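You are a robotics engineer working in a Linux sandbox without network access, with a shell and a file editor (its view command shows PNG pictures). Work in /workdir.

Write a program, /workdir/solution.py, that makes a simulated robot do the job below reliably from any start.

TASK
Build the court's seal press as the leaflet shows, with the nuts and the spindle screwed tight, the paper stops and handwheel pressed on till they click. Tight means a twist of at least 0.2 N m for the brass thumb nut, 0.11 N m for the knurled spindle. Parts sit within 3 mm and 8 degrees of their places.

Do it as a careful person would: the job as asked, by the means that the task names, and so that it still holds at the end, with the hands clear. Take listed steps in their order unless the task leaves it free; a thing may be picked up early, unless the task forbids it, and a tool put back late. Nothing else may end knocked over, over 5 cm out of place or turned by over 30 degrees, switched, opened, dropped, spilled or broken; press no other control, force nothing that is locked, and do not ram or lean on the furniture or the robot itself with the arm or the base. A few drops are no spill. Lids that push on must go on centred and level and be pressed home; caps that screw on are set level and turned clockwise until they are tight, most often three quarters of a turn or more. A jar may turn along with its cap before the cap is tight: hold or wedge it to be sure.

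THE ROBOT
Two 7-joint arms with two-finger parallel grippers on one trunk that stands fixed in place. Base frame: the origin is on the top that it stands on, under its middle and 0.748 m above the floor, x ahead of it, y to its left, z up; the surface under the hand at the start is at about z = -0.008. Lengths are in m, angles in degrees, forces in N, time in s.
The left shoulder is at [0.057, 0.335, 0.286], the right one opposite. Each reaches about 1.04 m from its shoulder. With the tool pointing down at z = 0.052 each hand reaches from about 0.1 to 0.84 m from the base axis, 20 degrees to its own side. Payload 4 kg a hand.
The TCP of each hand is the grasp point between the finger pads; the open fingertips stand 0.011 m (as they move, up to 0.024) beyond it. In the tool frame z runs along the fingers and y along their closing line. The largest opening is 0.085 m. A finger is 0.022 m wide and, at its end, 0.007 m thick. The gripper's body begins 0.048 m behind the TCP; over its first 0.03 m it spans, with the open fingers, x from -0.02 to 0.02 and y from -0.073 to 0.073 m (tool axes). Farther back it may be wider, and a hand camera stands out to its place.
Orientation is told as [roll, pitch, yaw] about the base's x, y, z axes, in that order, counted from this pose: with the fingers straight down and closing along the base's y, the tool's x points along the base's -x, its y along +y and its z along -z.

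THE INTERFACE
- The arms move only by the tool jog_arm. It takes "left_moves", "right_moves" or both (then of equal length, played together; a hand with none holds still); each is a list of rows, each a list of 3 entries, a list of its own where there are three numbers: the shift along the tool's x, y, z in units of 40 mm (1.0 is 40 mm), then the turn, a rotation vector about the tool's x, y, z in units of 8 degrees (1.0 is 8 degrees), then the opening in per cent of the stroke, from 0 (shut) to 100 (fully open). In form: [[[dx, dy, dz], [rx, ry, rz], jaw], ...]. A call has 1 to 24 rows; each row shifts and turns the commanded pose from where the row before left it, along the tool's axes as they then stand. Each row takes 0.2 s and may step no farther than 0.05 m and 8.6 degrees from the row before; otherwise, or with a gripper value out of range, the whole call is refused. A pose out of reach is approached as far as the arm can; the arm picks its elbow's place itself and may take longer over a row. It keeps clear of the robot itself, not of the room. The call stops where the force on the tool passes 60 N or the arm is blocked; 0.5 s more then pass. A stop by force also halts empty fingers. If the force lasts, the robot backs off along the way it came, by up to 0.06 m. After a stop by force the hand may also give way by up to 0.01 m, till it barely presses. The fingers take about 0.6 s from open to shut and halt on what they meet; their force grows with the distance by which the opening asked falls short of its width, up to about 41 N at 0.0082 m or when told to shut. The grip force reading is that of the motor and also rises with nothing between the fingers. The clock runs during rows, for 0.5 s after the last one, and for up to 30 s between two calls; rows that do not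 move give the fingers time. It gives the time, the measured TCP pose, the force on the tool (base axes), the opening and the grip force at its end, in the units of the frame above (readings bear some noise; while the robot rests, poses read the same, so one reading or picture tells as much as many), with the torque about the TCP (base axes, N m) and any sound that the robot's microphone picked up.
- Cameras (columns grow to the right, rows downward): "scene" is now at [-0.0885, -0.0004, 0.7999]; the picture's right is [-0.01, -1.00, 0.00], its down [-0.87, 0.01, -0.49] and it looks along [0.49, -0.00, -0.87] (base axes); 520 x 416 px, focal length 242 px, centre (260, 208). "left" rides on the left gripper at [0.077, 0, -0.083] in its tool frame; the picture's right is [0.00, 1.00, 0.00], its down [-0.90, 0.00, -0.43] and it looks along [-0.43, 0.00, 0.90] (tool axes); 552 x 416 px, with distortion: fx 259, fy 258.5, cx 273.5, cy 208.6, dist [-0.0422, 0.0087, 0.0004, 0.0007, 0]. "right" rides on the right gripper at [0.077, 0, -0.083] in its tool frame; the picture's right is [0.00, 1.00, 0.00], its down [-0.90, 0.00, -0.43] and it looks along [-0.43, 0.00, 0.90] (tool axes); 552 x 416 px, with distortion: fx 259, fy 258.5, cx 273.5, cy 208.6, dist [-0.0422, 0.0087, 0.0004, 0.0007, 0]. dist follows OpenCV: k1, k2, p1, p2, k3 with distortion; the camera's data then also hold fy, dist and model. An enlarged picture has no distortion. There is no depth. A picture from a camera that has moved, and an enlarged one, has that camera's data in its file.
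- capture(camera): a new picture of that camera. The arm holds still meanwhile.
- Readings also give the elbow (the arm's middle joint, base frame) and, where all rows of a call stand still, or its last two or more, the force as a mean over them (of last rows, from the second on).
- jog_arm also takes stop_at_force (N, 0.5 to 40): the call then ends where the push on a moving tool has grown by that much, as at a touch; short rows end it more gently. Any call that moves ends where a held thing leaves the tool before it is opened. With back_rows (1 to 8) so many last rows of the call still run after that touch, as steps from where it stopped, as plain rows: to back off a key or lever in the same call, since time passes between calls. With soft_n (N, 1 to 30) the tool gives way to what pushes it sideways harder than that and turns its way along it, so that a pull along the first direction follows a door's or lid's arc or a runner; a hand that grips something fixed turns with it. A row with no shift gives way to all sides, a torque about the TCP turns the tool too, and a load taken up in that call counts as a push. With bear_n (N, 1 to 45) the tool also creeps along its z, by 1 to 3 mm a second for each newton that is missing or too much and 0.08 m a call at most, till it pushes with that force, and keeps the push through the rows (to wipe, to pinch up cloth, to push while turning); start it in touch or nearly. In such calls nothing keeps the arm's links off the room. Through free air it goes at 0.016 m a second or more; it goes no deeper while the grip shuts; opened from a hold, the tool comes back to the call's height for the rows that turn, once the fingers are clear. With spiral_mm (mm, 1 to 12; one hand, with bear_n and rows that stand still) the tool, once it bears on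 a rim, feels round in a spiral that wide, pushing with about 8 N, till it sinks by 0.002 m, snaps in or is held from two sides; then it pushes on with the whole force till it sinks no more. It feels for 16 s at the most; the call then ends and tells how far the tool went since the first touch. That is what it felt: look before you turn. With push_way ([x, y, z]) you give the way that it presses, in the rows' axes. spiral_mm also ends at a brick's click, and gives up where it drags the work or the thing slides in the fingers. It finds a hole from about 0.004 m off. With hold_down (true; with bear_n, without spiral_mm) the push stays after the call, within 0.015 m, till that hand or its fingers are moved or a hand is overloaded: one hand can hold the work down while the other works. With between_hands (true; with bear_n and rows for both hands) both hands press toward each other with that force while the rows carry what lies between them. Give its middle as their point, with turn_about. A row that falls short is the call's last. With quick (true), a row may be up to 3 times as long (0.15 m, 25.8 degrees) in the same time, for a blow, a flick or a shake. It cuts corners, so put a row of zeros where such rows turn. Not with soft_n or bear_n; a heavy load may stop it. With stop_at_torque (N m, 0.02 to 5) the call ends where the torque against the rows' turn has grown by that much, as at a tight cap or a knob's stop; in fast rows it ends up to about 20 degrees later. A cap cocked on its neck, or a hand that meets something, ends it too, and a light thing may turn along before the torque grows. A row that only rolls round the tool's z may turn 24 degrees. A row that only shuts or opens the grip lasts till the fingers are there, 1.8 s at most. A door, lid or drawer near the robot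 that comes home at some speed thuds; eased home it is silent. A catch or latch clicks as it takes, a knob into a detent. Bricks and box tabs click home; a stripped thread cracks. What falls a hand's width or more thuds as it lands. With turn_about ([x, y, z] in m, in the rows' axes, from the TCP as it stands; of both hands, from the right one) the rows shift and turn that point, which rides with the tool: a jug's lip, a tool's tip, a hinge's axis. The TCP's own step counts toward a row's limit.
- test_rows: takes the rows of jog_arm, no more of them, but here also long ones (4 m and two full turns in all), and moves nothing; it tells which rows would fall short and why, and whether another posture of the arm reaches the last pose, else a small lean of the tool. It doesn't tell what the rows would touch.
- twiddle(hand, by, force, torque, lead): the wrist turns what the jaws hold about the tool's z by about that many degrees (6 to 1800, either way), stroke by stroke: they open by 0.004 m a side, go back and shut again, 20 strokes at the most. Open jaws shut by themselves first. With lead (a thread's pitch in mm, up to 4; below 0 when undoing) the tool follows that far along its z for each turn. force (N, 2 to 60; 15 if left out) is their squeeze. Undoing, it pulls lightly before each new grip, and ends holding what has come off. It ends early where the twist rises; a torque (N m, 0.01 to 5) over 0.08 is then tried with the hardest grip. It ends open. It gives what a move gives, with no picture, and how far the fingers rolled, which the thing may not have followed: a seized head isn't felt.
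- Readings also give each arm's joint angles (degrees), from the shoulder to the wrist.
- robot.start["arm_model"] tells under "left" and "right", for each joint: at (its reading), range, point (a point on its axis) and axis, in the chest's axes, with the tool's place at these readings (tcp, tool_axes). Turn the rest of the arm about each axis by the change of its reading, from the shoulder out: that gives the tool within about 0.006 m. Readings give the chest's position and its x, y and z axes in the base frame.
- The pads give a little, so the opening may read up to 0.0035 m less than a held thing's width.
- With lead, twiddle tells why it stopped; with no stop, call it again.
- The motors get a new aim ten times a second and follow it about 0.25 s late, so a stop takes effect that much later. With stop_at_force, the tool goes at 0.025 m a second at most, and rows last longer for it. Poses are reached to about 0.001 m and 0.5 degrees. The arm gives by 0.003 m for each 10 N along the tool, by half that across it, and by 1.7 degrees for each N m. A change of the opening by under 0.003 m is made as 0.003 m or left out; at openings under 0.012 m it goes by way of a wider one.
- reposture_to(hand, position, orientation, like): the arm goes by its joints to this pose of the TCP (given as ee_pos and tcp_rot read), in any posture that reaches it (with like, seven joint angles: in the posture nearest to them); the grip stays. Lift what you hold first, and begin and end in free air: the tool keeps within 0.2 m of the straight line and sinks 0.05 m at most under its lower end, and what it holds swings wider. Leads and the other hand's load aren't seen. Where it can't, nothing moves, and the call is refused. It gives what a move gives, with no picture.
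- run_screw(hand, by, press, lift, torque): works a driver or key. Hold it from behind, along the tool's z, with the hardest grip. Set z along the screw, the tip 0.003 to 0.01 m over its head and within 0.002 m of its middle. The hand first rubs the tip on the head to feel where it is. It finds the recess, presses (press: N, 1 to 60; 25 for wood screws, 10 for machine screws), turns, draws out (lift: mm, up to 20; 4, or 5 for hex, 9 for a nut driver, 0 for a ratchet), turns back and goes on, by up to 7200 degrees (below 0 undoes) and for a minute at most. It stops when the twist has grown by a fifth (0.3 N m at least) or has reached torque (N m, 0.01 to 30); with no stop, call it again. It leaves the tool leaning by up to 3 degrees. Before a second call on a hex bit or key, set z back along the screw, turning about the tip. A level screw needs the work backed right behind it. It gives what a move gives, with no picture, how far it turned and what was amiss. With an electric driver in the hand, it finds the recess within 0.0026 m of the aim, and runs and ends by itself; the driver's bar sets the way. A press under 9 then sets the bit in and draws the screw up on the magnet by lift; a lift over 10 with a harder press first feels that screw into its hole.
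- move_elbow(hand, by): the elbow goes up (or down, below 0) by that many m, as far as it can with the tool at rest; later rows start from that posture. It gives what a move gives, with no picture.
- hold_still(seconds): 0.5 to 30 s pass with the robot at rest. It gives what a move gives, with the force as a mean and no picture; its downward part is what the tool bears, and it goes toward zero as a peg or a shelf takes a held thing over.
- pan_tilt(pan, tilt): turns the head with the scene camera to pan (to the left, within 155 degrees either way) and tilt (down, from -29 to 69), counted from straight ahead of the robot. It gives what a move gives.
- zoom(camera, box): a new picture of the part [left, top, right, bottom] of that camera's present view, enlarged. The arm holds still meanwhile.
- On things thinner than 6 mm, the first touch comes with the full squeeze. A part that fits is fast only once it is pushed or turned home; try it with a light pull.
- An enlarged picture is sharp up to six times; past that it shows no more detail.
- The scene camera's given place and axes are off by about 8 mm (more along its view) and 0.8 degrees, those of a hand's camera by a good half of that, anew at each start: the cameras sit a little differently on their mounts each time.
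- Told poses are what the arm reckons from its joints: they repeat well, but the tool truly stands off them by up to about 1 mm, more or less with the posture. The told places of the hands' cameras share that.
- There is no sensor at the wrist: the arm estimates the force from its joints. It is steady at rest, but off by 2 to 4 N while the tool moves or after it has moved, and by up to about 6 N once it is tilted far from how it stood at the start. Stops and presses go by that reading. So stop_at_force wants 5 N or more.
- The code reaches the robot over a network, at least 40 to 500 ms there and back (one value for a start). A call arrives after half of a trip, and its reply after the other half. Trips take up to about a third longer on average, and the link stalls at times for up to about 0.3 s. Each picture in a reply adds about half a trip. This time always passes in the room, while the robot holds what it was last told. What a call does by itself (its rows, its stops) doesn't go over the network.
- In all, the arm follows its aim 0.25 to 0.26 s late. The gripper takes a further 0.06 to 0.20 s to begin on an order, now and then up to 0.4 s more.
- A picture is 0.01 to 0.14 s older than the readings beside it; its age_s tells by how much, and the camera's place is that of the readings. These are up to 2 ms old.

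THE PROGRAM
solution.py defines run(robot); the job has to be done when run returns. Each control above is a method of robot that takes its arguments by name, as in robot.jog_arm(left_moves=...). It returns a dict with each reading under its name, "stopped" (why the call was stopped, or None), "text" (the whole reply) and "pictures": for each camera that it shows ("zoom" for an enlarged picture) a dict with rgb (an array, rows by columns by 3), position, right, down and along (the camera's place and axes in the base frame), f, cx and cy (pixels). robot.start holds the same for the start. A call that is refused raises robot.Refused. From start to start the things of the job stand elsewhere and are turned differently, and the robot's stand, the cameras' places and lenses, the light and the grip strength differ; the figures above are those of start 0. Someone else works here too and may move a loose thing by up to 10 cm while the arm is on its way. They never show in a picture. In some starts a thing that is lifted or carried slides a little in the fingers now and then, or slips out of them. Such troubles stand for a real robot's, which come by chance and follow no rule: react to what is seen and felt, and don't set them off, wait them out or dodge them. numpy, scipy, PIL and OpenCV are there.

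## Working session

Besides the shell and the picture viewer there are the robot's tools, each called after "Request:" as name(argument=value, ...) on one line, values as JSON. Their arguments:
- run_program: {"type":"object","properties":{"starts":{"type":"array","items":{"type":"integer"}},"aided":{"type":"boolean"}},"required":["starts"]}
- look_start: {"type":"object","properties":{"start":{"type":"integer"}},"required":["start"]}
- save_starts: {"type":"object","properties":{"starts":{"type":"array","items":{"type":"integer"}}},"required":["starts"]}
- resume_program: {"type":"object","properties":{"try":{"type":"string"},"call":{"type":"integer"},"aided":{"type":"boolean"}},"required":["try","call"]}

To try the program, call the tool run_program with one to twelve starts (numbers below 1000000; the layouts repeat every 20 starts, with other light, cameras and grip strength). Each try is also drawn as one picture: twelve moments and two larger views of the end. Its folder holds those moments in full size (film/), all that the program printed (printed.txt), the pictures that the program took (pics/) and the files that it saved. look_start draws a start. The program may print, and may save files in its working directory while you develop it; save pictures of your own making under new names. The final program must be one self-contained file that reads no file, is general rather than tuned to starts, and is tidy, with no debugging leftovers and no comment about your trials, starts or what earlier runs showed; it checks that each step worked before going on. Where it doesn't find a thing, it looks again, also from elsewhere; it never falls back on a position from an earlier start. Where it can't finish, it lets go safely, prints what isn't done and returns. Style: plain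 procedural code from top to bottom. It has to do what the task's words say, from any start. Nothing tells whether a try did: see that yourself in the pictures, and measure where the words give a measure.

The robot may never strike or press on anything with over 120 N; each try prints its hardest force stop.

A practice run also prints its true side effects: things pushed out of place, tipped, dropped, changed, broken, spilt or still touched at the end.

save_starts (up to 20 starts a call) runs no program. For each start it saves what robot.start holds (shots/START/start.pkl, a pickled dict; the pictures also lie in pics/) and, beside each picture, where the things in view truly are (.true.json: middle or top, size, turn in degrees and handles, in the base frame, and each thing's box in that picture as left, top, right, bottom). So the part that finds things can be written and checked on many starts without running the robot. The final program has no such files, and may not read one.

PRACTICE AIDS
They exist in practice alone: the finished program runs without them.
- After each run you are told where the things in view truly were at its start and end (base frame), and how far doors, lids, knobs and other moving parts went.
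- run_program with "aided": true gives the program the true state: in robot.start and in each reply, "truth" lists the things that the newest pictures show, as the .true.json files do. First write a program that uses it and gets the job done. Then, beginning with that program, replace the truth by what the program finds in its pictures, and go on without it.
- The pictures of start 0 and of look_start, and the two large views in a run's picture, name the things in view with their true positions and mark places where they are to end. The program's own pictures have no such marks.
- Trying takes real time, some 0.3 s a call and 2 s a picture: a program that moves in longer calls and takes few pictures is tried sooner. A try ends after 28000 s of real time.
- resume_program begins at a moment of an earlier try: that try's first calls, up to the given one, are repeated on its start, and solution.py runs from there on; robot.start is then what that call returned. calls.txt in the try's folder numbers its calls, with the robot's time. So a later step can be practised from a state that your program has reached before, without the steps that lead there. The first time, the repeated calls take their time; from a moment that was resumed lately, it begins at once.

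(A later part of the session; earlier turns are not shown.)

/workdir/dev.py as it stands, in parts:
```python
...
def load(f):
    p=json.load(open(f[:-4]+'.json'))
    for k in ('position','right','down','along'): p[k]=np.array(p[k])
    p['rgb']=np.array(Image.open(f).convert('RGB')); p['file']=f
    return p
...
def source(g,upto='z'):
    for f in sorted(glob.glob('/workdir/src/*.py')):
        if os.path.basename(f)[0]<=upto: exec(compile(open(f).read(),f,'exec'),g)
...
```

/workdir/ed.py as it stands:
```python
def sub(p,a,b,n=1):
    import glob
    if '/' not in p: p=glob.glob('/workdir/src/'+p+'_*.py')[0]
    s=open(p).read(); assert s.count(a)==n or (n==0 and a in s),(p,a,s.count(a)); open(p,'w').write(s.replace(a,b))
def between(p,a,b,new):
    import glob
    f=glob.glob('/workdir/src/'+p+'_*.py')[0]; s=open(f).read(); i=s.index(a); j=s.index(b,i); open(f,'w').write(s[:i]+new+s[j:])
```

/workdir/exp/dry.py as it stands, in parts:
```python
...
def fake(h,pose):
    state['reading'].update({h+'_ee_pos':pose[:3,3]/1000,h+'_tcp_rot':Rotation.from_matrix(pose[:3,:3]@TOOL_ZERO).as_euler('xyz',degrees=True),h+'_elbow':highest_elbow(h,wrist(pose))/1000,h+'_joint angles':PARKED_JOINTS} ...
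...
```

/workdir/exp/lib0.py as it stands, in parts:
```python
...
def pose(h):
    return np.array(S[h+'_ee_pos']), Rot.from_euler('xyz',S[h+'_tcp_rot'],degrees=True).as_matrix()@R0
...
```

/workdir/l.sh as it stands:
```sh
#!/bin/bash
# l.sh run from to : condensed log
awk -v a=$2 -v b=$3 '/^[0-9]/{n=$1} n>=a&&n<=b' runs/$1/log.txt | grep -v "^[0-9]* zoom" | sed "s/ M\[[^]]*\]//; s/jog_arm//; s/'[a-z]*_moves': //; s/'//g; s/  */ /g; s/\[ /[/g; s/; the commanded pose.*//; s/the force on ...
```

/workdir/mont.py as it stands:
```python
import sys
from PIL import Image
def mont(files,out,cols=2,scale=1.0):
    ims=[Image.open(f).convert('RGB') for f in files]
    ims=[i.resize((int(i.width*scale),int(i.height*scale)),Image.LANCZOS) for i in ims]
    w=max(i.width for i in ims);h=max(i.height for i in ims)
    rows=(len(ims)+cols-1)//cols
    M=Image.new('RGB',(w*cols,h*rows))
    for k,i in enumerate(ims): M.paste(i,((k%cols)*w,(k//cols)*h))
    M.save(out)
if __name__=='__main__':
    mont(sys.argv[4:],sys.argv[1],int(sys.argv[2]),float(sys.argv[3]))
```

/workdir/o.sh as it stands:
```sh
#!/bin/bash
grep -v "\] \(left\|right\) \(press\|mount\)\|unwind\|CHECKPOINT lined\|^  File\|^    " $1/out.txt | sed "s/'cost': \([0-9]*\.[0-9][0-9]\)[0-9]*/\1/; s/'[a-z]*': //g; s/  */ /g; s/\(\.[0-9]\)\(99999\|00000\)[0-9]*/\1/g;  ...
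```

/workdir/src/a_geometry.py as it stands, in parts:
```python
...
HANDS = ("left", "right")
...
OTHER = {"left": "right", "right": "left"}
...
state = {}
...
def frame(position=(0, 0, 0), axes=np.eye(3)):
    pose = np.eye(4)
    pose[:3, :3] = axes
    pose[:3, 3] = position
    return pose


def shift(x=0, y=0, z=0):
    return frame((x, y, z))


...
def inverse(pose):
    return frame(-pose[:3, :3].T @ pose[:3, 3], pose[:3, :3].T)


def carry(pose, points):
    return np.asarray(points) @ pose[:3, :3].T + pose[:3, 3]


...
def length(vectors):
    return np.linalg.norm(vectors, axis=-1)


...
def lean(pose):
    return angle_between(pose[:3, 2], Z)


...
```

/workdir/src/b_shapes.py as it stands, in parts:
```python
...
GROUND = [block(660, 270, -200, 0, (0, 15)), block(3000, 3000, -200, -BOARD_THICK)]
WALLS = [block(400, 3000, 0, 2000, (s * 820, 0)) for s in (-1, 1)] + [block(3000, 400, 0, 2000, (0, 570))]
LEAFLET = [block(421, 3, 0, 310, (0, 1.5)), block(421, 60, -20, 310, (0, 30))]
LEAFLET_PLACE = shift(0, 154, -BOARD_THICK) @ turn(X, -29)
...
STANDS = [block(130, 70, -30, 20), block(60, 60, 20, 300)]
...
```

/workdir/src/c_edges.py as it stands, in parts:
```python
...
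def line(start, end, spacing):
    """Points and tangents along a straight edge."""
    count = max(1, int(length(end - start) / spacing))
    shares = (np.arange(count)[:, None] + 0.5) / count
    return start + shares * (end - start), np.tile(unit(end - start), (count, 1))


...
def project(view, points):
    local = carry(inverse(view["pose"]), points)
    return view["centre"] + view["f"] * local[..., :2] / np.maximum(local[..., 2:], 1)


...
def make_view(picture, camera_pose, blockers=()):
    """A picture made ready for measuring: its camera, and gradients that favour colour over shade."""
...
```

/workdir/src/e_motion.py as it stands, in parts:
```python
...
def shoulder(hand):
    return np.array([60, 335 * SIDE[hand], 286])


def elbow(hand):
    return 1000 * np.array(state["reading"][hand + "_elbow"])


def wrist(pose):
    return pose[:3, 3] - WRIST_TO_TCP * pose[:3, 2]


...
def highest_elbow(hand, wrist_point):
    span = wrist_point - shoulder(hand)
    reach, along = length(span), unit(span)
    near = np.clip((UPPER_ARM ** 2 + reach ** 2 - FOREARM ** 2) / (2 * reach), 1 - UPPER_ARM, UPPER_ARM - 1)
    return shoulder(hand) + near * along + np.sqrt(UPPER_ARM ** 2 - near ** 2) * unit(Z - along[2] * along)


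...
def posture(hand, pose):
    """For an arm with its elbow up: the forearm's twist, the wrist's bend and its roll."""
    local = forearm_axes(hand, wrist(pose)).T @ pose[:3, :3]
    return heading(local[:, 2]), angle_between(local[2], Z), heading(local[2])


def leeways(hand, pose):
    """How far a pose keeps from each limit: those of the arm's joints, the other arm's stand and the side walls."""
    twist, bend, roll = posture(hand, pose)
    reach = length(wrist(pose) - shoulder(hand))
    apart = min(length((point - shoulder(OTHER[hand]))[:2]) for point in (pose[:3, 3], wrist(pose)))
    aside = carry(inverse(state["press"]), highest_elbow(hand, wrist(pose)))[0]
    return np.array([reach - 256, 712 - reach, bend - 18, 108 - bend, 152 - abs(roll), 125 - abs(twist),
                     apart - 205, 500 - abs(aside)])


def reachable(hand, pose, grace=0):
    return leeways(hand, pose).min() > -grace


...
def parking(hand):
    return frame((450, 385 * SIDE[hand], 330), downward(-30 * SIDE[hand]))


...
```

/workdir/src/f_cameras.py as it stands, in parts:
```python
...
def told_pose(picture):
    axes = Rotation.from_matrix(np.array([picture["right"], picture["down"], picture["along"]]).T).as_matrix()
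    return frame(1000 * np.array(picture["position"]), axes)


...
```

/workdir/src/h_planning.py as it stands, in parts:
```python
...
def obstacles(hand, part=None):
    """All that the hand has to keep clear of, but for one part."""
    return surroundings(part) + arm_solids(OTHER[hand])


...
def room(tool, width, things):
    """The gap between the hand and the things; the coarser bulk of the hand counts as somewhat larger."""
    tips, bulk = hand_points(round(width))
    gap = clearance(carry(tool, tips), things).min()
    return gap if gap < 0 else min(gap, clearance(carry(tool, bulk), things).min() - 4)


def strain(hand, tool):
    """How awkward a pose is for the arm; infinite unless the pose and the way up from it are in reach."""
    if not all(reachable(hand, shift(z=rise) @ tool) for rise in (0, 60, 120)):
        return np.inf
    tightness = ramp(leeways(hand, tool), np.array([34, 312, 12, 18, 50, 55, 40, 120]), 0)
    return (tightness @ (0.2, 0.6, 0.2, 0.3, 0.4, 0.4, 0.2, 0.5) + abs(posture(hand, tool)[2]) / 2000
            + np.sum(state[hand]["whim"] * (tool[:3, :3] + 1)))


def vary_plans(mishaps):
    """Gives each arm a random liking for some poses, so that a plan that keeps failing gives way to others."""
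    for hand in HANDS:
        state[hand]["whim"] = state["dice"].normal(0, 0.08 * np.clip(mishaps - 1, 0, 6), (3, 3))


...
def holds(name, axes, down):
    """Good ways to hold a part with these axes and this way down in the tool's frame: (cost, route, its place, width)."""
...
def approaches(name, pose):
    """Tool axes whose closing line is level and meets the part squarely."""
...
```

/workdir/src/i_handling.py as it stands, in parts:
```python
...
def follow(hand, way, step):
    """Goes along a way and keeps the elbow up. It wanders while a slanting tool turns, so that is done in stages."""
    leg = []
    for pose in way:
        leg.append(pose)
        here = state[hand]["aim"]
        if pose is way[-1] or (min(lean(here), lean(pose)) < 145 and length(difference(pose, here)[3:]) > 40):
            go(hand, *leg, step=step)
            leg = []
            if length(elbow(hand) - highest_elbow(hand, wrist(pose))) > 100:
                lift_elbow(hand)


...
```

```bash
cd /workdir && python - <<'E'
from ed import *
sub('e','152 - abs(roll)','160 - abs(roll)')
E
time PYTHONPATH=$PYTHONPATH:. python -W ignore exp/dry.py 0 19 5 17 2
```

```text
19 lP23 rP15 r r l rP30 l l l r lS7,l <there is no room to grasp the thumb nut.>,GIVEUP lP l  T=47
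 5 lP15 rP7 r r lP22,(pc1.41) rP7,(pc1.76) l r rP r r l lP l  T=41
17 lP15 lP r l lP7,(pc2.15) rP15 l r r r r l42 lP8 r  T=41
 2 lS8,lP8 rP8 l r r r l l lP38 r r rS15,r lS,lP8 l  T=51
real	1m38.869s
user	2m58.330s
sys	0m0.131s
```

```bash
cd /workdir && ./o.sh runs/023_start59 | grep -n "thumb nut\|grasp" | sed -n 20,45p; grep -h "leant on" runs/02*/log.txt | cut -c1-420
```

```text
159:[489 995s] grasp {0.40, 'left', 'ready', 26.5, 38.5} [-0. 0. -1. 0. 0. 21.07] tilt 0
166:[506 1024s] seat thumb nut 0.6 0.45 [0.67 -0.34 8.64 0.27 -0.01 0. ] TRUE err [0.4 -0.3 1. ] tilt 0
168:[512 1083s] seat thumb nut 0.55 0.4 [0.85 -0.49 6.06 -0.16 -0.19 -0. ] TRUE err [0.6 -0.5 1.4] tilt 0
170:[517 1141s] seat thumb nut 0.54 0.38 [0.28 -0.47 2.91 0.15 0.15 -0. ] TRUE err [1. -0.5 0.3] tilt 0
172:[522 1204s] seat thumb nut 0.5 0.32 [1.14 -0.24 1.51 -0.66 -0.82 0. ] TRUE err [1.9 -0.2 1.9] tilt 0
173:[523 1207s] CHECKPOINT thumb nut
175:[534 1222s] inspect right thumb nut 0.51 lean 39.8 moved [1.13 -1.04 0.08] settle [0. 0. -0.06] TRUE err [0.1 0.7 -0.7] tilt 40
176:[534 1222s] grasp {2.66, 'right', 'set down', 26.5, 38.5} [-0.13 0. -0.99 0.21 0. 17.54] tilt 47
180:[551 1267s] inspect right thumb nut 0.47 lean 2.0 moved [2.66 -1.29 0.47] settle [0. 0. 0.47] TRUE err [0.1 -0.1 0.3] tilt 0
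181:[551 1267s] grasp {0.41, 'right', 'ready', 26.5, 38.5} [-0. -0. -1. 0. 0. 21.07] tilt 0
188:[568 1296s] seat thumb nut 0.59 0.52 [0.43 0.82 9.25 -0.09 0. 0. ] TRUE err [-0.1 1.1 1.2] tilt 0
190:[574 1358s] seat thumb nut 0.61 0.53 [0.66 0.88 6.16 0.1 -0.36 -0. ] TRUE err [0.1 1.1 1.1] tilt 0
192:[579 1418s] seat thumb nut 0.59 0.5 [0.77 1.06 3.54 0.22 -0.62 -0. ] TRUE err [1.2 1.3 1.5] tilt 0
194:[584 1486s] seat thumb nut 0.57 0.48 [-0.33 0.35 0.42 0. 0.27 0. ] TRUE err [0.1 0.6 0.3] tilt 0
198:[596 1506s] grasp {1.33, 'left', 'pass on', 11.0, 23.0} [1. 0. 0. 24. 0. 12.54] tilt 0
218:[655 1779s] grasp {0.64, 'left', 'ready', 53.4, 65.4} [0. -0. -1. 0. 0. 16.42] tilt 0
102 t=208.7 jog_arm {'right_moves': 19} | r [ 381.8 -179.1  133.2] [-1.7, -59.2, 92.4] F[3.6, -2.3, -0.9] M[0.36, 0.19, 0.4] o=6.1 g=42.4 sw=15 q=[-35, 44, -21, 126, -57, 52, -19] e=[297, -501, 589] >> the right upper arm leant on something, up to 82 N / hardest press of base, trunk or arm so far: 81 N / stopped in row 18 (right hand): the arm was blocked (upper arm on something outside); the commanded pose is now th
258 t=487.2 jog_arm {'right_moves': 7} | r [ 381.1 -217.9  217.3] [-163.8, -77.6, -104.6] F[2.5, -1.6, -1.3] M[0.14, -0.28, 0.39] o=33.6 g=0.1 sw=-1 q=[-28, 64, 2, 115, -59, 104, 4] e=[392, -514, 468] >> the right upper arm leant on something, up to 23 N / hardest press of base, trunk or arm so far: 81 N / stopped in row 5 (right hand): the arm was blocked (upper arm on something outside); the commanded pose is now t
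259 t=488.6 jog_arm {'right_moves': 24} | r [ 378.9 -211.1  215.4] [-153.1, -78.0, -114.1] F[4.0, -2.0, 0.4] M[-0.03, -0.41, 0.55] o=33.6 g=0.1 sw=1 q=[-28, 64, 1, 115, -58, 102, 5] e=[389, -514, 472] >> the right upper arm leant on something, up to 51 N / hardest press of base, trunk or arm so far: 81 N / stopped in row 3 (right hand): the arm was blocked (upper arm on something outside); the commanded pose is now t
260 t=489.9 jog_arm {'right_moves': 24} | r [ 377.7 -208.4  234.4] [-152.2, -78.1, -114.9] F[3.1, -2.7, -1.1] M[0.17, -0.36, 0.43] o=33.6 g=0.1 sw=2 q=[-29, 61, -1, 116, -58, 101, 3] e=[378, -514, 492] >> the right upper arm leant on something, up to 24 N / hardest press of base, trunk or arm so far: 81 N / stopped in row 3 (right hand): the arm was blocked; the commanded pose is now the measured one
261 t=496.3 jog_arm {'right_moves': 24} | r [ 451.1 -383.7  329.2] [-0.1, 0.1, -149.7] F[2.5, 0.7, -0.2] M[-0.01, 0.27, 0.1] o=33.6 g=0.1 sw=0 q=[-8, 12, 0, 89, 0, 79, 38] e=[144, -347, 698] >> the right upper arm leant on something, up to 4 N / hardest press of base, trunk or arm so far: 81 N
516 t=1237.3 jog_arm {'right_moves': 21} | r [ 380.5 -181.1  320.8] [38.3, -80.3, 44.2] F[2.1, -2.1, 0.5] M[-0.12, 0.06, 0.22] o=11.2 g=41.4 sw=165 q=[137, -123, 19, 129, 66, 81, 176] e=[324, -566, 58] >> the right upper arm leant on something, up to 26 N / stopped in row 11 (right hand): the arm was blocked; the commanded pose is now the measured one
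517 t=1240.8 jog_arm {'right_moves': 24} | r [ 378.4 -205.2  274.1] [38.8, -49.0, 22.4] F[1.1, -0.4, 0.5] M[-0.08, 0.07, -0.09] o=11.2 g=41.6 sw=150 q=[128, -104, 27, 136, 69, 85, 133] e=[317, -648, 187] >> the right upper arm leant on something, up to 66 N / hardest press of base, trunk or arm so far: 66 N / stopped in row 8 (right hand): the arm was blocked (upper arm on something outside); the commanded pose is no
518 t=1242.7 jog_arm {'right_moves': 24} | r [ 378.7 -208.5  270.2] [34.9, -50.0, 26.9] F[0.7, -0.2, 0.6] M[-0.06, -0.01, -0.11] o=11.2 g=41.8 sw=150 q=[128, -104, 27, 136, 69, 86, 137] e=[317, -648, 187] >> the right upper arm leant on something, up to 69 N / hardest press of base, trunk or arm so far: 69 N / stopped in row 3 (right hand): the arm was blocked (upper arm on something outside); the commanded pose is n
519 t=1245.7 jog_arm {'right_moves': 12} | r [ 397.2 -308.7  149.4] [7.3, -42.5, 63.9] F[-0.4, 0.0, 1.4] M[-0.14, 0.03, -0.1] o=11.2 g=41.6 sw=161 q=[131, -120, 22, 126, 70, 118, 175] e=[302, -604, 78] >> right hand out of reach, approached as far as the arm can: row 7 (row 7: joint 6, 7 at its end (1 is at the shoulder); short by 0.006 m and 1.0 degrees) / the right upper arm leant on something, up to 60 N / hardest
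```

```bash
cd /workdir && ./l.sh 023_start59 530 552 260; grep -h "mount" runs/023_start59/out.txt runs/023_start44/out.txt runs/023_start49/out.txt; ls runs/023_start44 runs/023_start44/film | head -30
```

```text
 # survey 0.62 [0.4 -0.01 0.61 -0.01 -0.01 -0.14]
531 t=1218.4 {12} | r [236.3 -326.3 98. ] [0.3 -30.0 -160.2] F[0.1 1.5 0.1] o=85.2 sw=3 q=[7 29 -4 128 8 53 2] e=[262 -310 655]
533 t=1221.7 {9} | r [236.5 -363.4 97.7] [0.1 -29.7 160.1] F[0.1 2.5 0.2] o=85.2 sw=-2 q=[-11 29 5 127 -5 54 1] e=[259 -375 654]
 # inspect right thumb nut 0.51 lean 39.8 moved [1.13 -1.04 0.08] settle [0. 0. -0.06] TRUE err [0.1 0.7 -0.7] tilt 40
 # grasp {cost: 2.666778675996592 hand: right route: set down width: 26.5 wide: 38.5} [-0.13 0. -0.99 0.21 0. 17.54] tilt 47
535 t=1233.3 {23} | r [185.2 -358.1 74.6] [-0.3 -47.4 88.4] F[-1.4 2.0 -1.5] o=38.8 sw=-16 q=[-47 44 25 139 -38 56 18] e=[255 -550 587]
536 t=1235.0 {4} | r [186.1 -357.7 45.3] [-0.3 -47.4 88.4] F[-2.1 1.4 -0.4] o=38.8 sw=-15 q=[-49 50 22 138 -42 52 22] e=[267 -577 557]
 # last look 0.54 [-0.15 -0.23 0.03 0. -0. -0.09]
538 t=1237.8 {7 stop_at_force: 10} | r [185.6 -357.9 15.7] [-0.1 -47.5 88.3] F[-0.4 0.7 2.5] o=38.8 sw=-15 q=[-51 55 19 137 -46 48 26] e=[275 -602 524]
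539 t=1239.2 {1} | r [185.3 -358.1 16.7] [0.0 -47.6 88.2] F[-1.7 -0.2 5.2] o=25.2 sw=-15 q=[-51 55 20 137 -46 49 26] e=[275 -602 524]
540 t=1241.5 {7} | r [186. -357.9 75.3] [-0.1 -47.5 88.3] F[-1.2 1.4 -2.7] o=25.2 sw=-15 q=[-47 44 24 139 -37 56 18] e=[254 -550 588]
 # hold 0.72 [0.83 0.04 0.72 -0.01 -1.11 0. ] o 25.2 TRUE err [0.3 0.9 -0. ] tilt 39
 # set down [-0.1 0.06 -0.99 386.24 -123.89 27.12] lean 0
542 t=1249.7 {24} | r [386.4 -124.4 231.5] [0.2 -6.6 150.0] F[0.2 1.3 0.5] o=25.2 sw=7 q=[14 19 -18 100 0 65 -61] e=[191 -303 685]
543 t=1251.9 {7} | r [386.4 -124.1 86.3] [0.2 -6.6 150.0] F[-0.4 1.2 0.4] o=25.2 sw=9 q=[17 32 -15 112 4 40 -63] e=[275 -270 642]
544 t=1253.8 {5} | r [386.3 -123.8 40.1] [0.2 -6.6 150.0] F[-0.5 2.8 0.1] o=25.2 sw=9 q=[18 38 -13 114 5 33 -63] e=[306 -254 619]
545 t=1256.2 {8 stop_at_force: 7} | r [386.4 -124.3 27.4] [0.1 -6.6 150.0] F[-1.0 3.1 1.5] o=25.2 sw=9 q=[19 40 -13 114 5 31 -63] e=[314 -250 611]
546 t=1257.4 {1} | r [386.5 -124.3 26.1] [0.1 -6.6 150.0] F[-0.7 3.2 1.3] o=38.0 sw=9 q=[19 40 -13 114 5 30 -63] e=[315 -249 611]
547 t=1259.7 {7} | r [385.9 -124.6 87.1] [0.0 -6.5 150.0] F[0.1 1.5 -1.1] o=38.0 sw=9 q=[16 32 -16 112 4 40 -63] e=[275 -273 643]
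548 t=1262.7 {6} | r [385.3 -124. 118.6] [-0.2 0.1 159.8] F[0.0 1.6 0.2] o=85.2 sw=8 q=[21 26 -15 114 10 41 -62] e=[235 -270 664]
550 t=1267.1 {14} | r [385.3 -123.7 118.5] [0.0 0.1 -120.1] F[0.6 1.1 -0.2] o=85.2 sw=20 q=[5 31 -38 113 26 45 2] e=[272 -318 649]
 # inspect right thumb nut 0.47 lean 2.0 moved [2.66 -1.29 0.47] settle [0. 0. 0.47] TRUE err [0.1 -0.1 0.3] tilt 0
 # grasp {cost: 0.41906874703833386 hand: right route: ready width: 26.5 wide: 38.5} [-0. -0. -1. 0. 0. 21.07] tilt 0
552 t=1273.7 {8} | r [388.4 -125. 80.3] [-0.2 -0.2 -149.9] F[-0.4 1.9 1.4] o=38.8 sw=15 q=[13 33 -26 115 23 37 -24] e=[283 -284 640]
[24 46s] left mount [-2.47 -6.03 -0.25 -0.46  0.26 -0.22] press [300.06  -9.93   2.15] -92.06 worst 0.9
[24 46s] left mount [-2.43 -6.07 -0.05 -0.46  0.25 -0.22] press [300.05  -9.93   1.98] -92.06 worst 0.9
[41 78s] right mount [  6.7    0.03 -10.51   0.2   -0.3    0.19] press [299.48  -9.92   2.18] -92.08 worst 0.9
[41 78s] right mount [ 6.44 -0.07 -9.74  0.17 -0.27  0.23] press [299.43  -9.92   1.39] -92.14 worst 2.1
[24 41s] left mount [-0.1   0.35  1.56  0.06  0.12  0.75] press [245.31  66.44   7.05] -91.61 worst 0.9
[24 41s] left mount [-0.02  0.44  1.15  0.09  0.11  0.68] press [245.33  66.44   7.46] -91.54 worst 1.1
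[41 70s] right mount [-2.02  1.87  6.52  0.6  -0.21  0.22] press [245.32  66.03   7.18] -91.47 worst 1.6
[41 70s] right mount [-2.42  1.77  6.86  0.57 -0.13  0.23] press [245.3   66.02   6.73] -91.48 worst 1.8
[24 42s] left mount [-0.92  1.36  1.96  0.44  0.05 -0.26] press [334.57 -34.48   9.94] -92.25 worst 2.6
[24 42s] left mount [-1.    1.55  2.5   0.47  0.06 -0.23] press [334.53 -34.46   9.4 ] -92.28 worst 2.6
[41 71s] right mount [ 1.19 -0.55 -2.    0.34  0.32 -0.52] press [334.5  -34.5    8.86] -92.37 worst 1.2
[41 71s] right mount [ 1.17 -0.4  -2.11  0.38  0.33 -0.54] press [334.51 -34.5    8.96] -92.34 worst 3.3
runs/023_start44:
c0042.pkl
c0083.pkl
c0164.pkl
c0208.pkl
c0236.pkl
c0299.pkl
c0328.pkl
c0361.pkl
c0389.pkl
c0417.pkl
c0447.pkl
c0494.pkl
c0539.pkl
c0615.pkl
calls.txt
film
film.png
k0052.pkl
k0052a.jpg
k0052b.jpg
k0055.pkl
k0055a.jpg
k0059.pkl
k0059a.jpg
k0061.pkl
k0061a.jpg
k0064.pkl
k0064a.jpg
k0070.pkl
```

```bash
cd /workdir && ls runs/023_start44/film runs/023_start44/pics | head -30; python mont.py v/a.png 3 1.0 runs/023_start44/pics/$(ls runs/023_start44/pics | grep scene | grep png | head -1) runs/023_start59/pics/$(ls runs/023_start59/pics | grep scene | grep png| head -1) runs/023_start49/pics/$(ls runs/023_start49/pics | grep scene | grep png| head -1)
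```

```text
runs/023_start44/film:
00_0s.png
01_34s.png
02_77s.png
03_152s.png
04_221s.png
05_319s.png
06_455s.png
07_638s.png
08_916s.png
09_1141s.png
10_1334s.png
11_1638s.png

runs/023_start44/pics:
000_left.json
000_left.png
000_right.json
000_right.png
000_scene.json
000_scene.png
009_scene.json
009_scene.png
010_zoom.json
010_zoom.png
013_zoom.json
013_zoom.png
014_zoom.json
014_zoom.png
016_zoom.json
```

View /workdir/v/a.png

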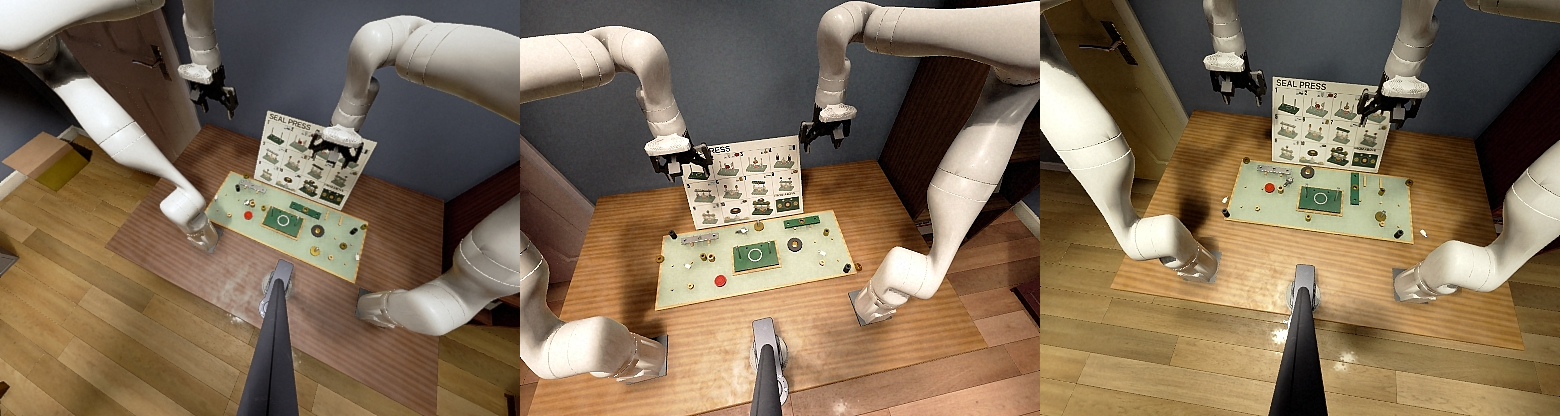

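```bash
cd /workdir && cat > exp/shelf.py <<'E'
from dev import *
source(globals())
ims=[]
for s in (0,3,4,9,19,12):
    st=pickle.load(open(f'st/state{s}.pkl','rb')); start=pickle.load(open(f'shots/{s}/start.pkl','rb'))
    p=start['pictures']['scene']; v=make_view(p,told_pose(p)); im=cv2.resize(np.clip(255*(p['rgb']/255.)**0.55,0,255).astype(np.uint8),None,fx=2,fy=2)
    for X_ in (620,):
      for Y_ in (-100,0,100,200,300):
        a,b=project(v,carry(st['press'],[(X_,Y_,0),(X_,Y_,400)]))*2
        cv2.line(im,tuple(a.astype(int).tolist()),tuple(b.astype(int).tolist()),(255,255,0) if Y_ else (0,255,0),1)
    ims.append(im[:,520:])
cv2.imwrite('v/a.png',np.vstack([np.hstack(ims[:3]),np.hstack(ims[3:])])[...,::-1])
E
PYTHONPATH=$PYTHONPATH:. python -W ignore exp/shelf.py
```

```text
(no output)
```

View /workdir/v/a.png

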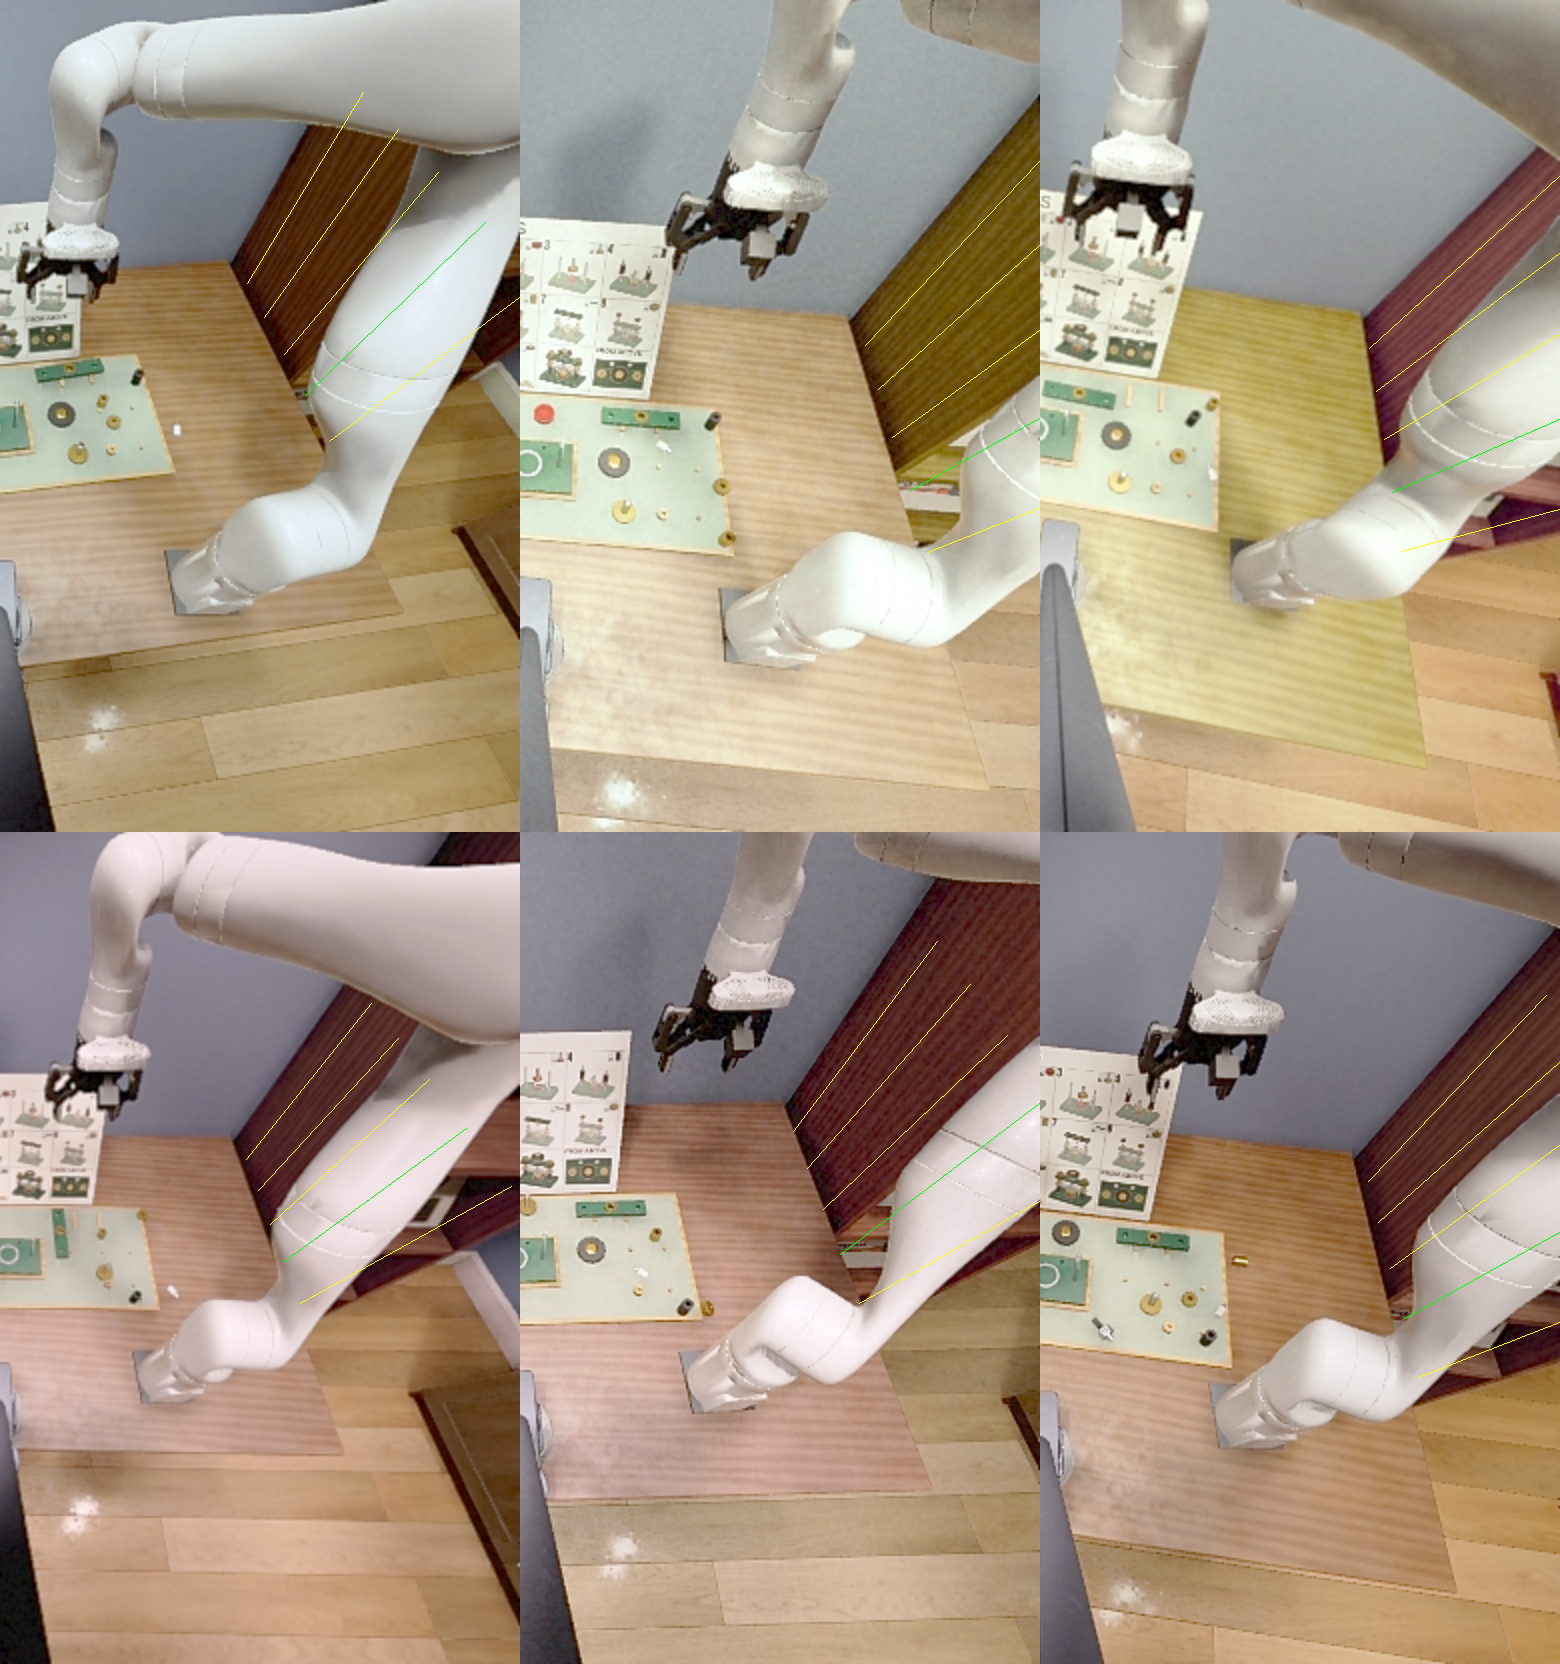

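```bash
cd /workdir && python - <<'E'
from ed import *
between('e','def leeways','def reachable','''def leeways(hand, pose):
    """How far a pose keeps from each limit: those of the arm's joints, the other arm's stand and the shelf."""
    twist, bend, roll = posture(hand, pose)
    reach = length(wrist(pose) - shoulder(hand))
    apart = min(length((point - shoulder(OTHER[hand]))[:2]) for point in (pose[:3, 3], wrist(pose)))
    to_shelf = SHELF_CORNER - carry(inverse(state["press"]), highest_elbow(hand, wrist(pose)))[:2]
    return np.array([reach - 256, 712 - reach, bend - 18, 108 - bend, 158 - abs(roll), 125 - abs(twist),
                     apart - 205, length(np.maximum(to_shelf, 0)) - 120])


''')
sub('b','''WALLS = [''','''SHELF_CORNER = np.array([620, 40])
WALLS = [''')
E
time PYTHONPATH=$PYTHONPATH:. python -W ignore exp/dry.py 0
```

```text
 0 lP8 rP8 r l lP22,(pc1.45) r l l r r l l23 lP8 r  T=38
 1 lP22 rP15 r r l r l l rP23 r lS7,l lS14,l lP15 l  T=42
 2 lS8,lP8 rP8 l r r r l l lP38 r r rS15,r lS,lP8[12s] l  T=52
 3 rP15 lP52 l l r r l r rP30 r lS22,l l rP22[14s] l  T=47
 4 lP23 rP15 lS22,l l lP15,(pc1.47) l r r l r l l lS22,lP l  T=44
 5 lP15 rP7 r r lP22,(pc1.38) rP7 l r rP r r l lP l  T=42
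 6 lP rP23 l l r rP30 l r rP22 r r l lP30 l  T=37
 7 lP15 rS,rP l r l rP22 l l r r l l rP l  T=44
 8 rP rS38,rP r l r l l l l r lS23,l rS30,r lP8 l  T=43
 9 lS30,lP8 rP22 l l lP22,(pc1.38) rP23,(pc1.37) l r r r l r rP22 l  T=42
10 rP rP8 r l l rP22 l r rP15 r lS2,l rS15,r lP l  T=47
11 lP8 rP15 r l rP22 lP37 l l rP30 r r rS15,r lP22 l  T=48
12 lP22 rP52 l l rP30 lP1 l l rP22 r l l23 lP r  T=39
13 lP22 rP8 r l r r l l rP22 r r l rS,rP[12s] l  T=43
14 lS15,lP8 rP20 r l r lP30,(pc1.31) l r r r lS7,l l lP r  T=41
15 lP8 rP15 r l r r l l rP15,(pc1.52) r r r lP r  T=36
16 lP8 rS30,rP l l l rP37 l r rP r lS15,l rS22,r lP8 r  T=46
17 lP15 lP r l lP7,(pc2.17) rP15 l r r r r l42 lP8 r  T=39
18 lP15 rP15 r l r l l l rP22,(pc1.4) r lS8,l rS22,r lP r  T=43
19 lP23 rP15 r r l rP30 l l l r lS7,l <there is no room to grasp the thumb nut.>,GIVEUP lP l  T=47
real	7m13.310s
user	14m13.456s
sys	0m0.246s
```

```bash
cd /workdir && cat > exp/t19.py <<'E'
import sys; sys.argv=['x']; exec(open('exp/dry.py').read().split("def one")[0])
P=builtins.print
s=19
state.clear(); state.update(pickle.load(open(f'/workdir/st/state{s}.pkl','rb'))); state['reading']={}; state.update(dice=np.random.default_rng(0),clicked=False,mirages=[]); state['leaflet']=state['press']@LEAFLET_PLACE
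for h in HANDS: fake(h,parking(h)); state[h]['way out']=None
vary_plans(0)
for p in state['parts']: p.update(hand=None,tries=0)
state['parts']=[p for p in state['parts'] if p['name'] in('thumb nut','spindle','handwheel')]
part=[p for p in state['parts'] if p['name']=='thumb nut' and p['pose'][1,3]<0][0]; pose=part['pose']; P(pose,lean(pose))
for axes in approaches('thumb nut',pose):
    t=frame(pose[:3,3]-20*axes[:,2],axes)
    P(axes[:,2].round(2),axes[:,0].round(2),np.min([leeways('right',shift(z=r)@t) for r in (0,60,120)],axis=0).round(), len(holds('thumb nut',axes.T@pose[:3,:3],-axes[2])), round(room(t,38,obstacles('right',part)),1),round(room(t,38,[(STANDS,frame())]),1))
E
PYTHONPATH=$PYTHONPATH:. python -W ignore exp/t19.py
```

```text
[[  -0.0199    0.9997   -0.0173  186.8224]
 [  -0.7321   -0.0264   -0.6806 -345.6426]
 [  -0.6809   -0.0009    0.7324    4.3654]
 [   0.        0.        0.        1.    ]] 42.911710893145816
[ 0.02  0.85 -0.53] [-0.01 -0.53 -0.85] [ 58. 381.  31.  43. 153.  98. 504.  -3.] 39 -20.8 7.3
[ 0.02  0.77 -0.64] [-0.02 -0.64 -0.77] [ 35. 413.  23.  47. 151.  94. 502.  -5.] 42 -2.1 9.8
[ 0.02  0.68 -0.73] [-0.02 -0.73 -0.68] [  9. 436.  16.  51. 148.  89. 501.  -9.] 36 4.4 10.8
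[ 0.01  0.58 -0.82] [-0.02 -0.81 -0.58] [-20. 453.   8.  55. 143.  79. 499. -10.] 50 3.9 5.7
[ 0.01  0.47 -0.88] [-0.02 -0.88 -0.47] [-50. 469.   1.  58. 131.  62. 497.  -3.] 53 1.1 1.1
[ 0.01  0.35 -0.94] [-0.02 -0.94 -0.35] [-78. 482.  -3.  62. 106.  29. 494.  13.] 55 -2.5 -2.5
[ 0.01  0.22 -0.97] [-0.02 -0.97 -0.22] [-100.  493.   -2.   66.   76.  -12.  492.   43.] 55 -4.9 -4.9
[ 0.    0.09 -1.  ] [-0.03 -1.   -0.09] [-115.  499.   -4.   69.   64.  -41.  489.   98.] 55 -5.8 -5.8
[-0.   -0.04 -1.  ] [-0.03 -1.    0.04] [-120.  502.   -7.   70.   56.  -50.  476.  180.] 55 -5.8 -5.8
[-0.   -0.17 -0.99] [-0.03 -0.99  0.17] [-114.  500.   -2.   68.   13.  -30.  434.  251.] 54 -0.9 -5.8
[-0.01 -0.29 -0.96] [-0.02 -0.96  0.29] [-97. 494.  -1.  65.  -6.  -1. 393. 275.] 58 -0.7 -5.8
[-0.01 -0.42 -0.91] [-0.02 -0.91  0.42] [-74. 484.  -1.  61. -15.  36. 354. 278.] 55 -1.7 -5.8
[-0.01 -0.53 -0.85] [-0.02 -0.85  0.53] [-46. 471.   4.  57. -20.  64. 317. 302.] 53 -2.1 -5.2
[-0.02 -0.64 -0.77] [-0.02 -0.77  0.64] [-15. 456.  10.  54. -22.  79. 284. 337.] 48 -2.1 -3.2
[-0.02 -0.73 -0.68] [-0.02 -0.68  0.73] [ 10. 439.  18.  50. -21.  88. 254. 377.] 45 -2.5 -0.3
[-0.02 -0.81 -0.58] [-0.01 -0.58  0.82] [ 36. 408.  25.  46. -20.  93. 228. 417.] 44 -2.5 3.2
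[-0.02 -0.81 -0.58] [ 0.01  0.58 -0.82] [ 36. 408.  25.  46. 150.  93. 228. 417.] 44 -2.5 3.2
[-0.02 -0.73 -0.68] [ 0.02  0.68 -0.73] [ 10. 439.  18.  50. 147.  88. 254. 377.] 45 -2.5 -0.3
[-0.02 -0.64 -0.77] [ 0.02  0.77 -0.64] [-15. 456.  10.  54. 142.  79. 284. 337.] 48 -2.1 -3.2
[-0.01 -0.53 -0.85] [ 0.02  0.85 -0.53] [-46. 471.   4.  57. 131.  64. 317. 302.] 53 -2.1 -5.2
[-0.01 -0.42 -0.91] [ 0.02  0.91 -0.42] [-74. 484.  -1.  61. 111.  36. 354. 278.] 55 -1.7 -5.8
[-0.01 -0.29 -0.96] [ 0.02  0.96 -0.29] [-97. 494.  -1.  65.  85.  -1. 393. 275.] 58 -0.7 -5.8
[-0.   -0.17 -0.99] [ 0.03  0.99 -0.17] [-114.  500.   -2.   68.   71.  -30.  434.  251.] 54 -0.9 -5.8
[-0.   -0.04 -1.  ] [ 0.03  1.   -0.04] [-120.  502.   -7.   70.   71.  -50.  476.  180.] 55 -5.8 -5.8
[ 0.    0.09 -1.  ] [0.03 1.   0.09] [-115.  499.   -4.   69.   29.  -41.  489.   98.] 55 -5.8 -5.8
[ 0.01  0.22 -0.97] [0.02 0.97 0.22] [-100.  493.   -2.   66.    2.  -12.  492.   43.] 55 -4.9 -4.9
[ 0.01  0.35 -0.94] [0.02 0.94 0.35] [-78. 482.  -3.  62. -10.  29. 494.  13.] 55 -2.5 -2.5
[ 0.01  0.47 -0.88] [0.02 0.88 0.47] [-50. 469.   1.  58. -16.  62. 497.  -3.] 53 1.1 1.1
[ 0.01  0.58 -0.82] [0.02 0.81 0.58] [-20. 453.   8.  55. -19.  79. 499. -10.] 50 3.9 5.7
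[ 0.02  0.68 -0.73] [0.02 0.73 0.68] [  9. 436.  16.  51. -21.  89. 501.  -9.] 36 4.4 10.8
[ 0.02  0.77 -0.64] [0.02 0.64 0.77] [ 35. 413.  23.  47. -22.  94. 502.  -5.] 42 1.8 9.8
```

```bash
cd /workdir && python - <<'E'
from ed import *
between('e','def leeways','def reachable','''def gap_to_shelf(point):
    return length(np.maximum(SHELF_CORNER - carry(inverse(state["press"]), point)[:2], 0))


def leeways(hand, pose):
    """How far a pose keeps from each limit: those of the arm's joints, the other arm's stand and the shelf."""
    twist, bend, roll = posture(hand, pose)
    reach = length(wrist(pose) - shoulder(hand))
    apart = min(length((point - shoulder(OTHER[hand]))[:2]) for point in (pose[:3, 3], wrist(pose)))
    return np.array([reach - 254, 712 - reach, bend - 18, 108 - bend, 158 - abs(roll), 125 - abs(twist),
                     apart - 205, gap_to_shelf(highest_elbow(hand, wrist(pose))) - 100])


''')
sub('i','''            if length(elbow(hand) - highest_elbow(hand, wrist(pose))) > 100:''','''            if length(elbow(hand) - highest_elbow(hand, wrist(pose))) > 100 or gap_to_shelf(elbow(hand)) < 140:''')
sub('h','''np.array([34, 312, 12, 18, 50, 55, 40, 120]), 0)
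    return (tightness @ (0.2, 0.6, 0.2, 0.3, 0.4, 0.4, 0.2, 0.5)''','''np.array([34, 312, 12, 18, 50, 55, 40, 110]), 0)
    return (tightness @ (0.2, 0.6, 0.2, 0.3, 0.4, 0.4, 0.2, 0.8)''')
E
PYTHONPATH=$PYTHONPATH:. python -W ignore exp/dry.py 0 19 4; (PYTHONPATH=$PYTHONPATH:. python -W ignore exp/dry.py 1 > v/dry1.txt 2>&1 &) ; sleep 480; cat v/dry1.txt
```

```text
19 lP23 rP15 r r l rP30 l l l r lS7,l r43 lP l  T=39
 4 lP23 rP15 lS22,l l lP15,(pc1.47) l r r l r l l lS22,lP l  T=42
 0 
    thumb nut[ 235 -127]180 rS45,rS38,<stuck right>,<the right hand finds no clear way.>,<stuck right>,<the right hand finds no clear way.>,r 10s T=81
 1 
    paper stop[ 199 -343]90[433  98]180 lP,<the paper stop cannot be passed on.>,lP,<the paper stop cannot be passed on.>,lP,<the paper stop cannot be passed on.>,rS22,rP 67s
    paper stop[ 255 -138]180 rP15 31s T=147
 2 
    guide bar[ 455 -125]0 <there is no room to grasp the guide bar.>,GIVEUP 59s T=129
 3 
    thumb nut[166 302]180 lS52,lS,<the thumb nut cannot be turned upright.>,lS8,rS15,rS,rS38,<stuck right>,<the right hand finds no clear way.>,GIVEUP 113s
    handwheel[149 360]90 lS38,lS8,lS,<the handwheel cannot be turned upright.>,rS38,<stuck right>,<the right hand finds no clear way.>,lS15,rS22,rS15,rS45,r 93s T=258
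```

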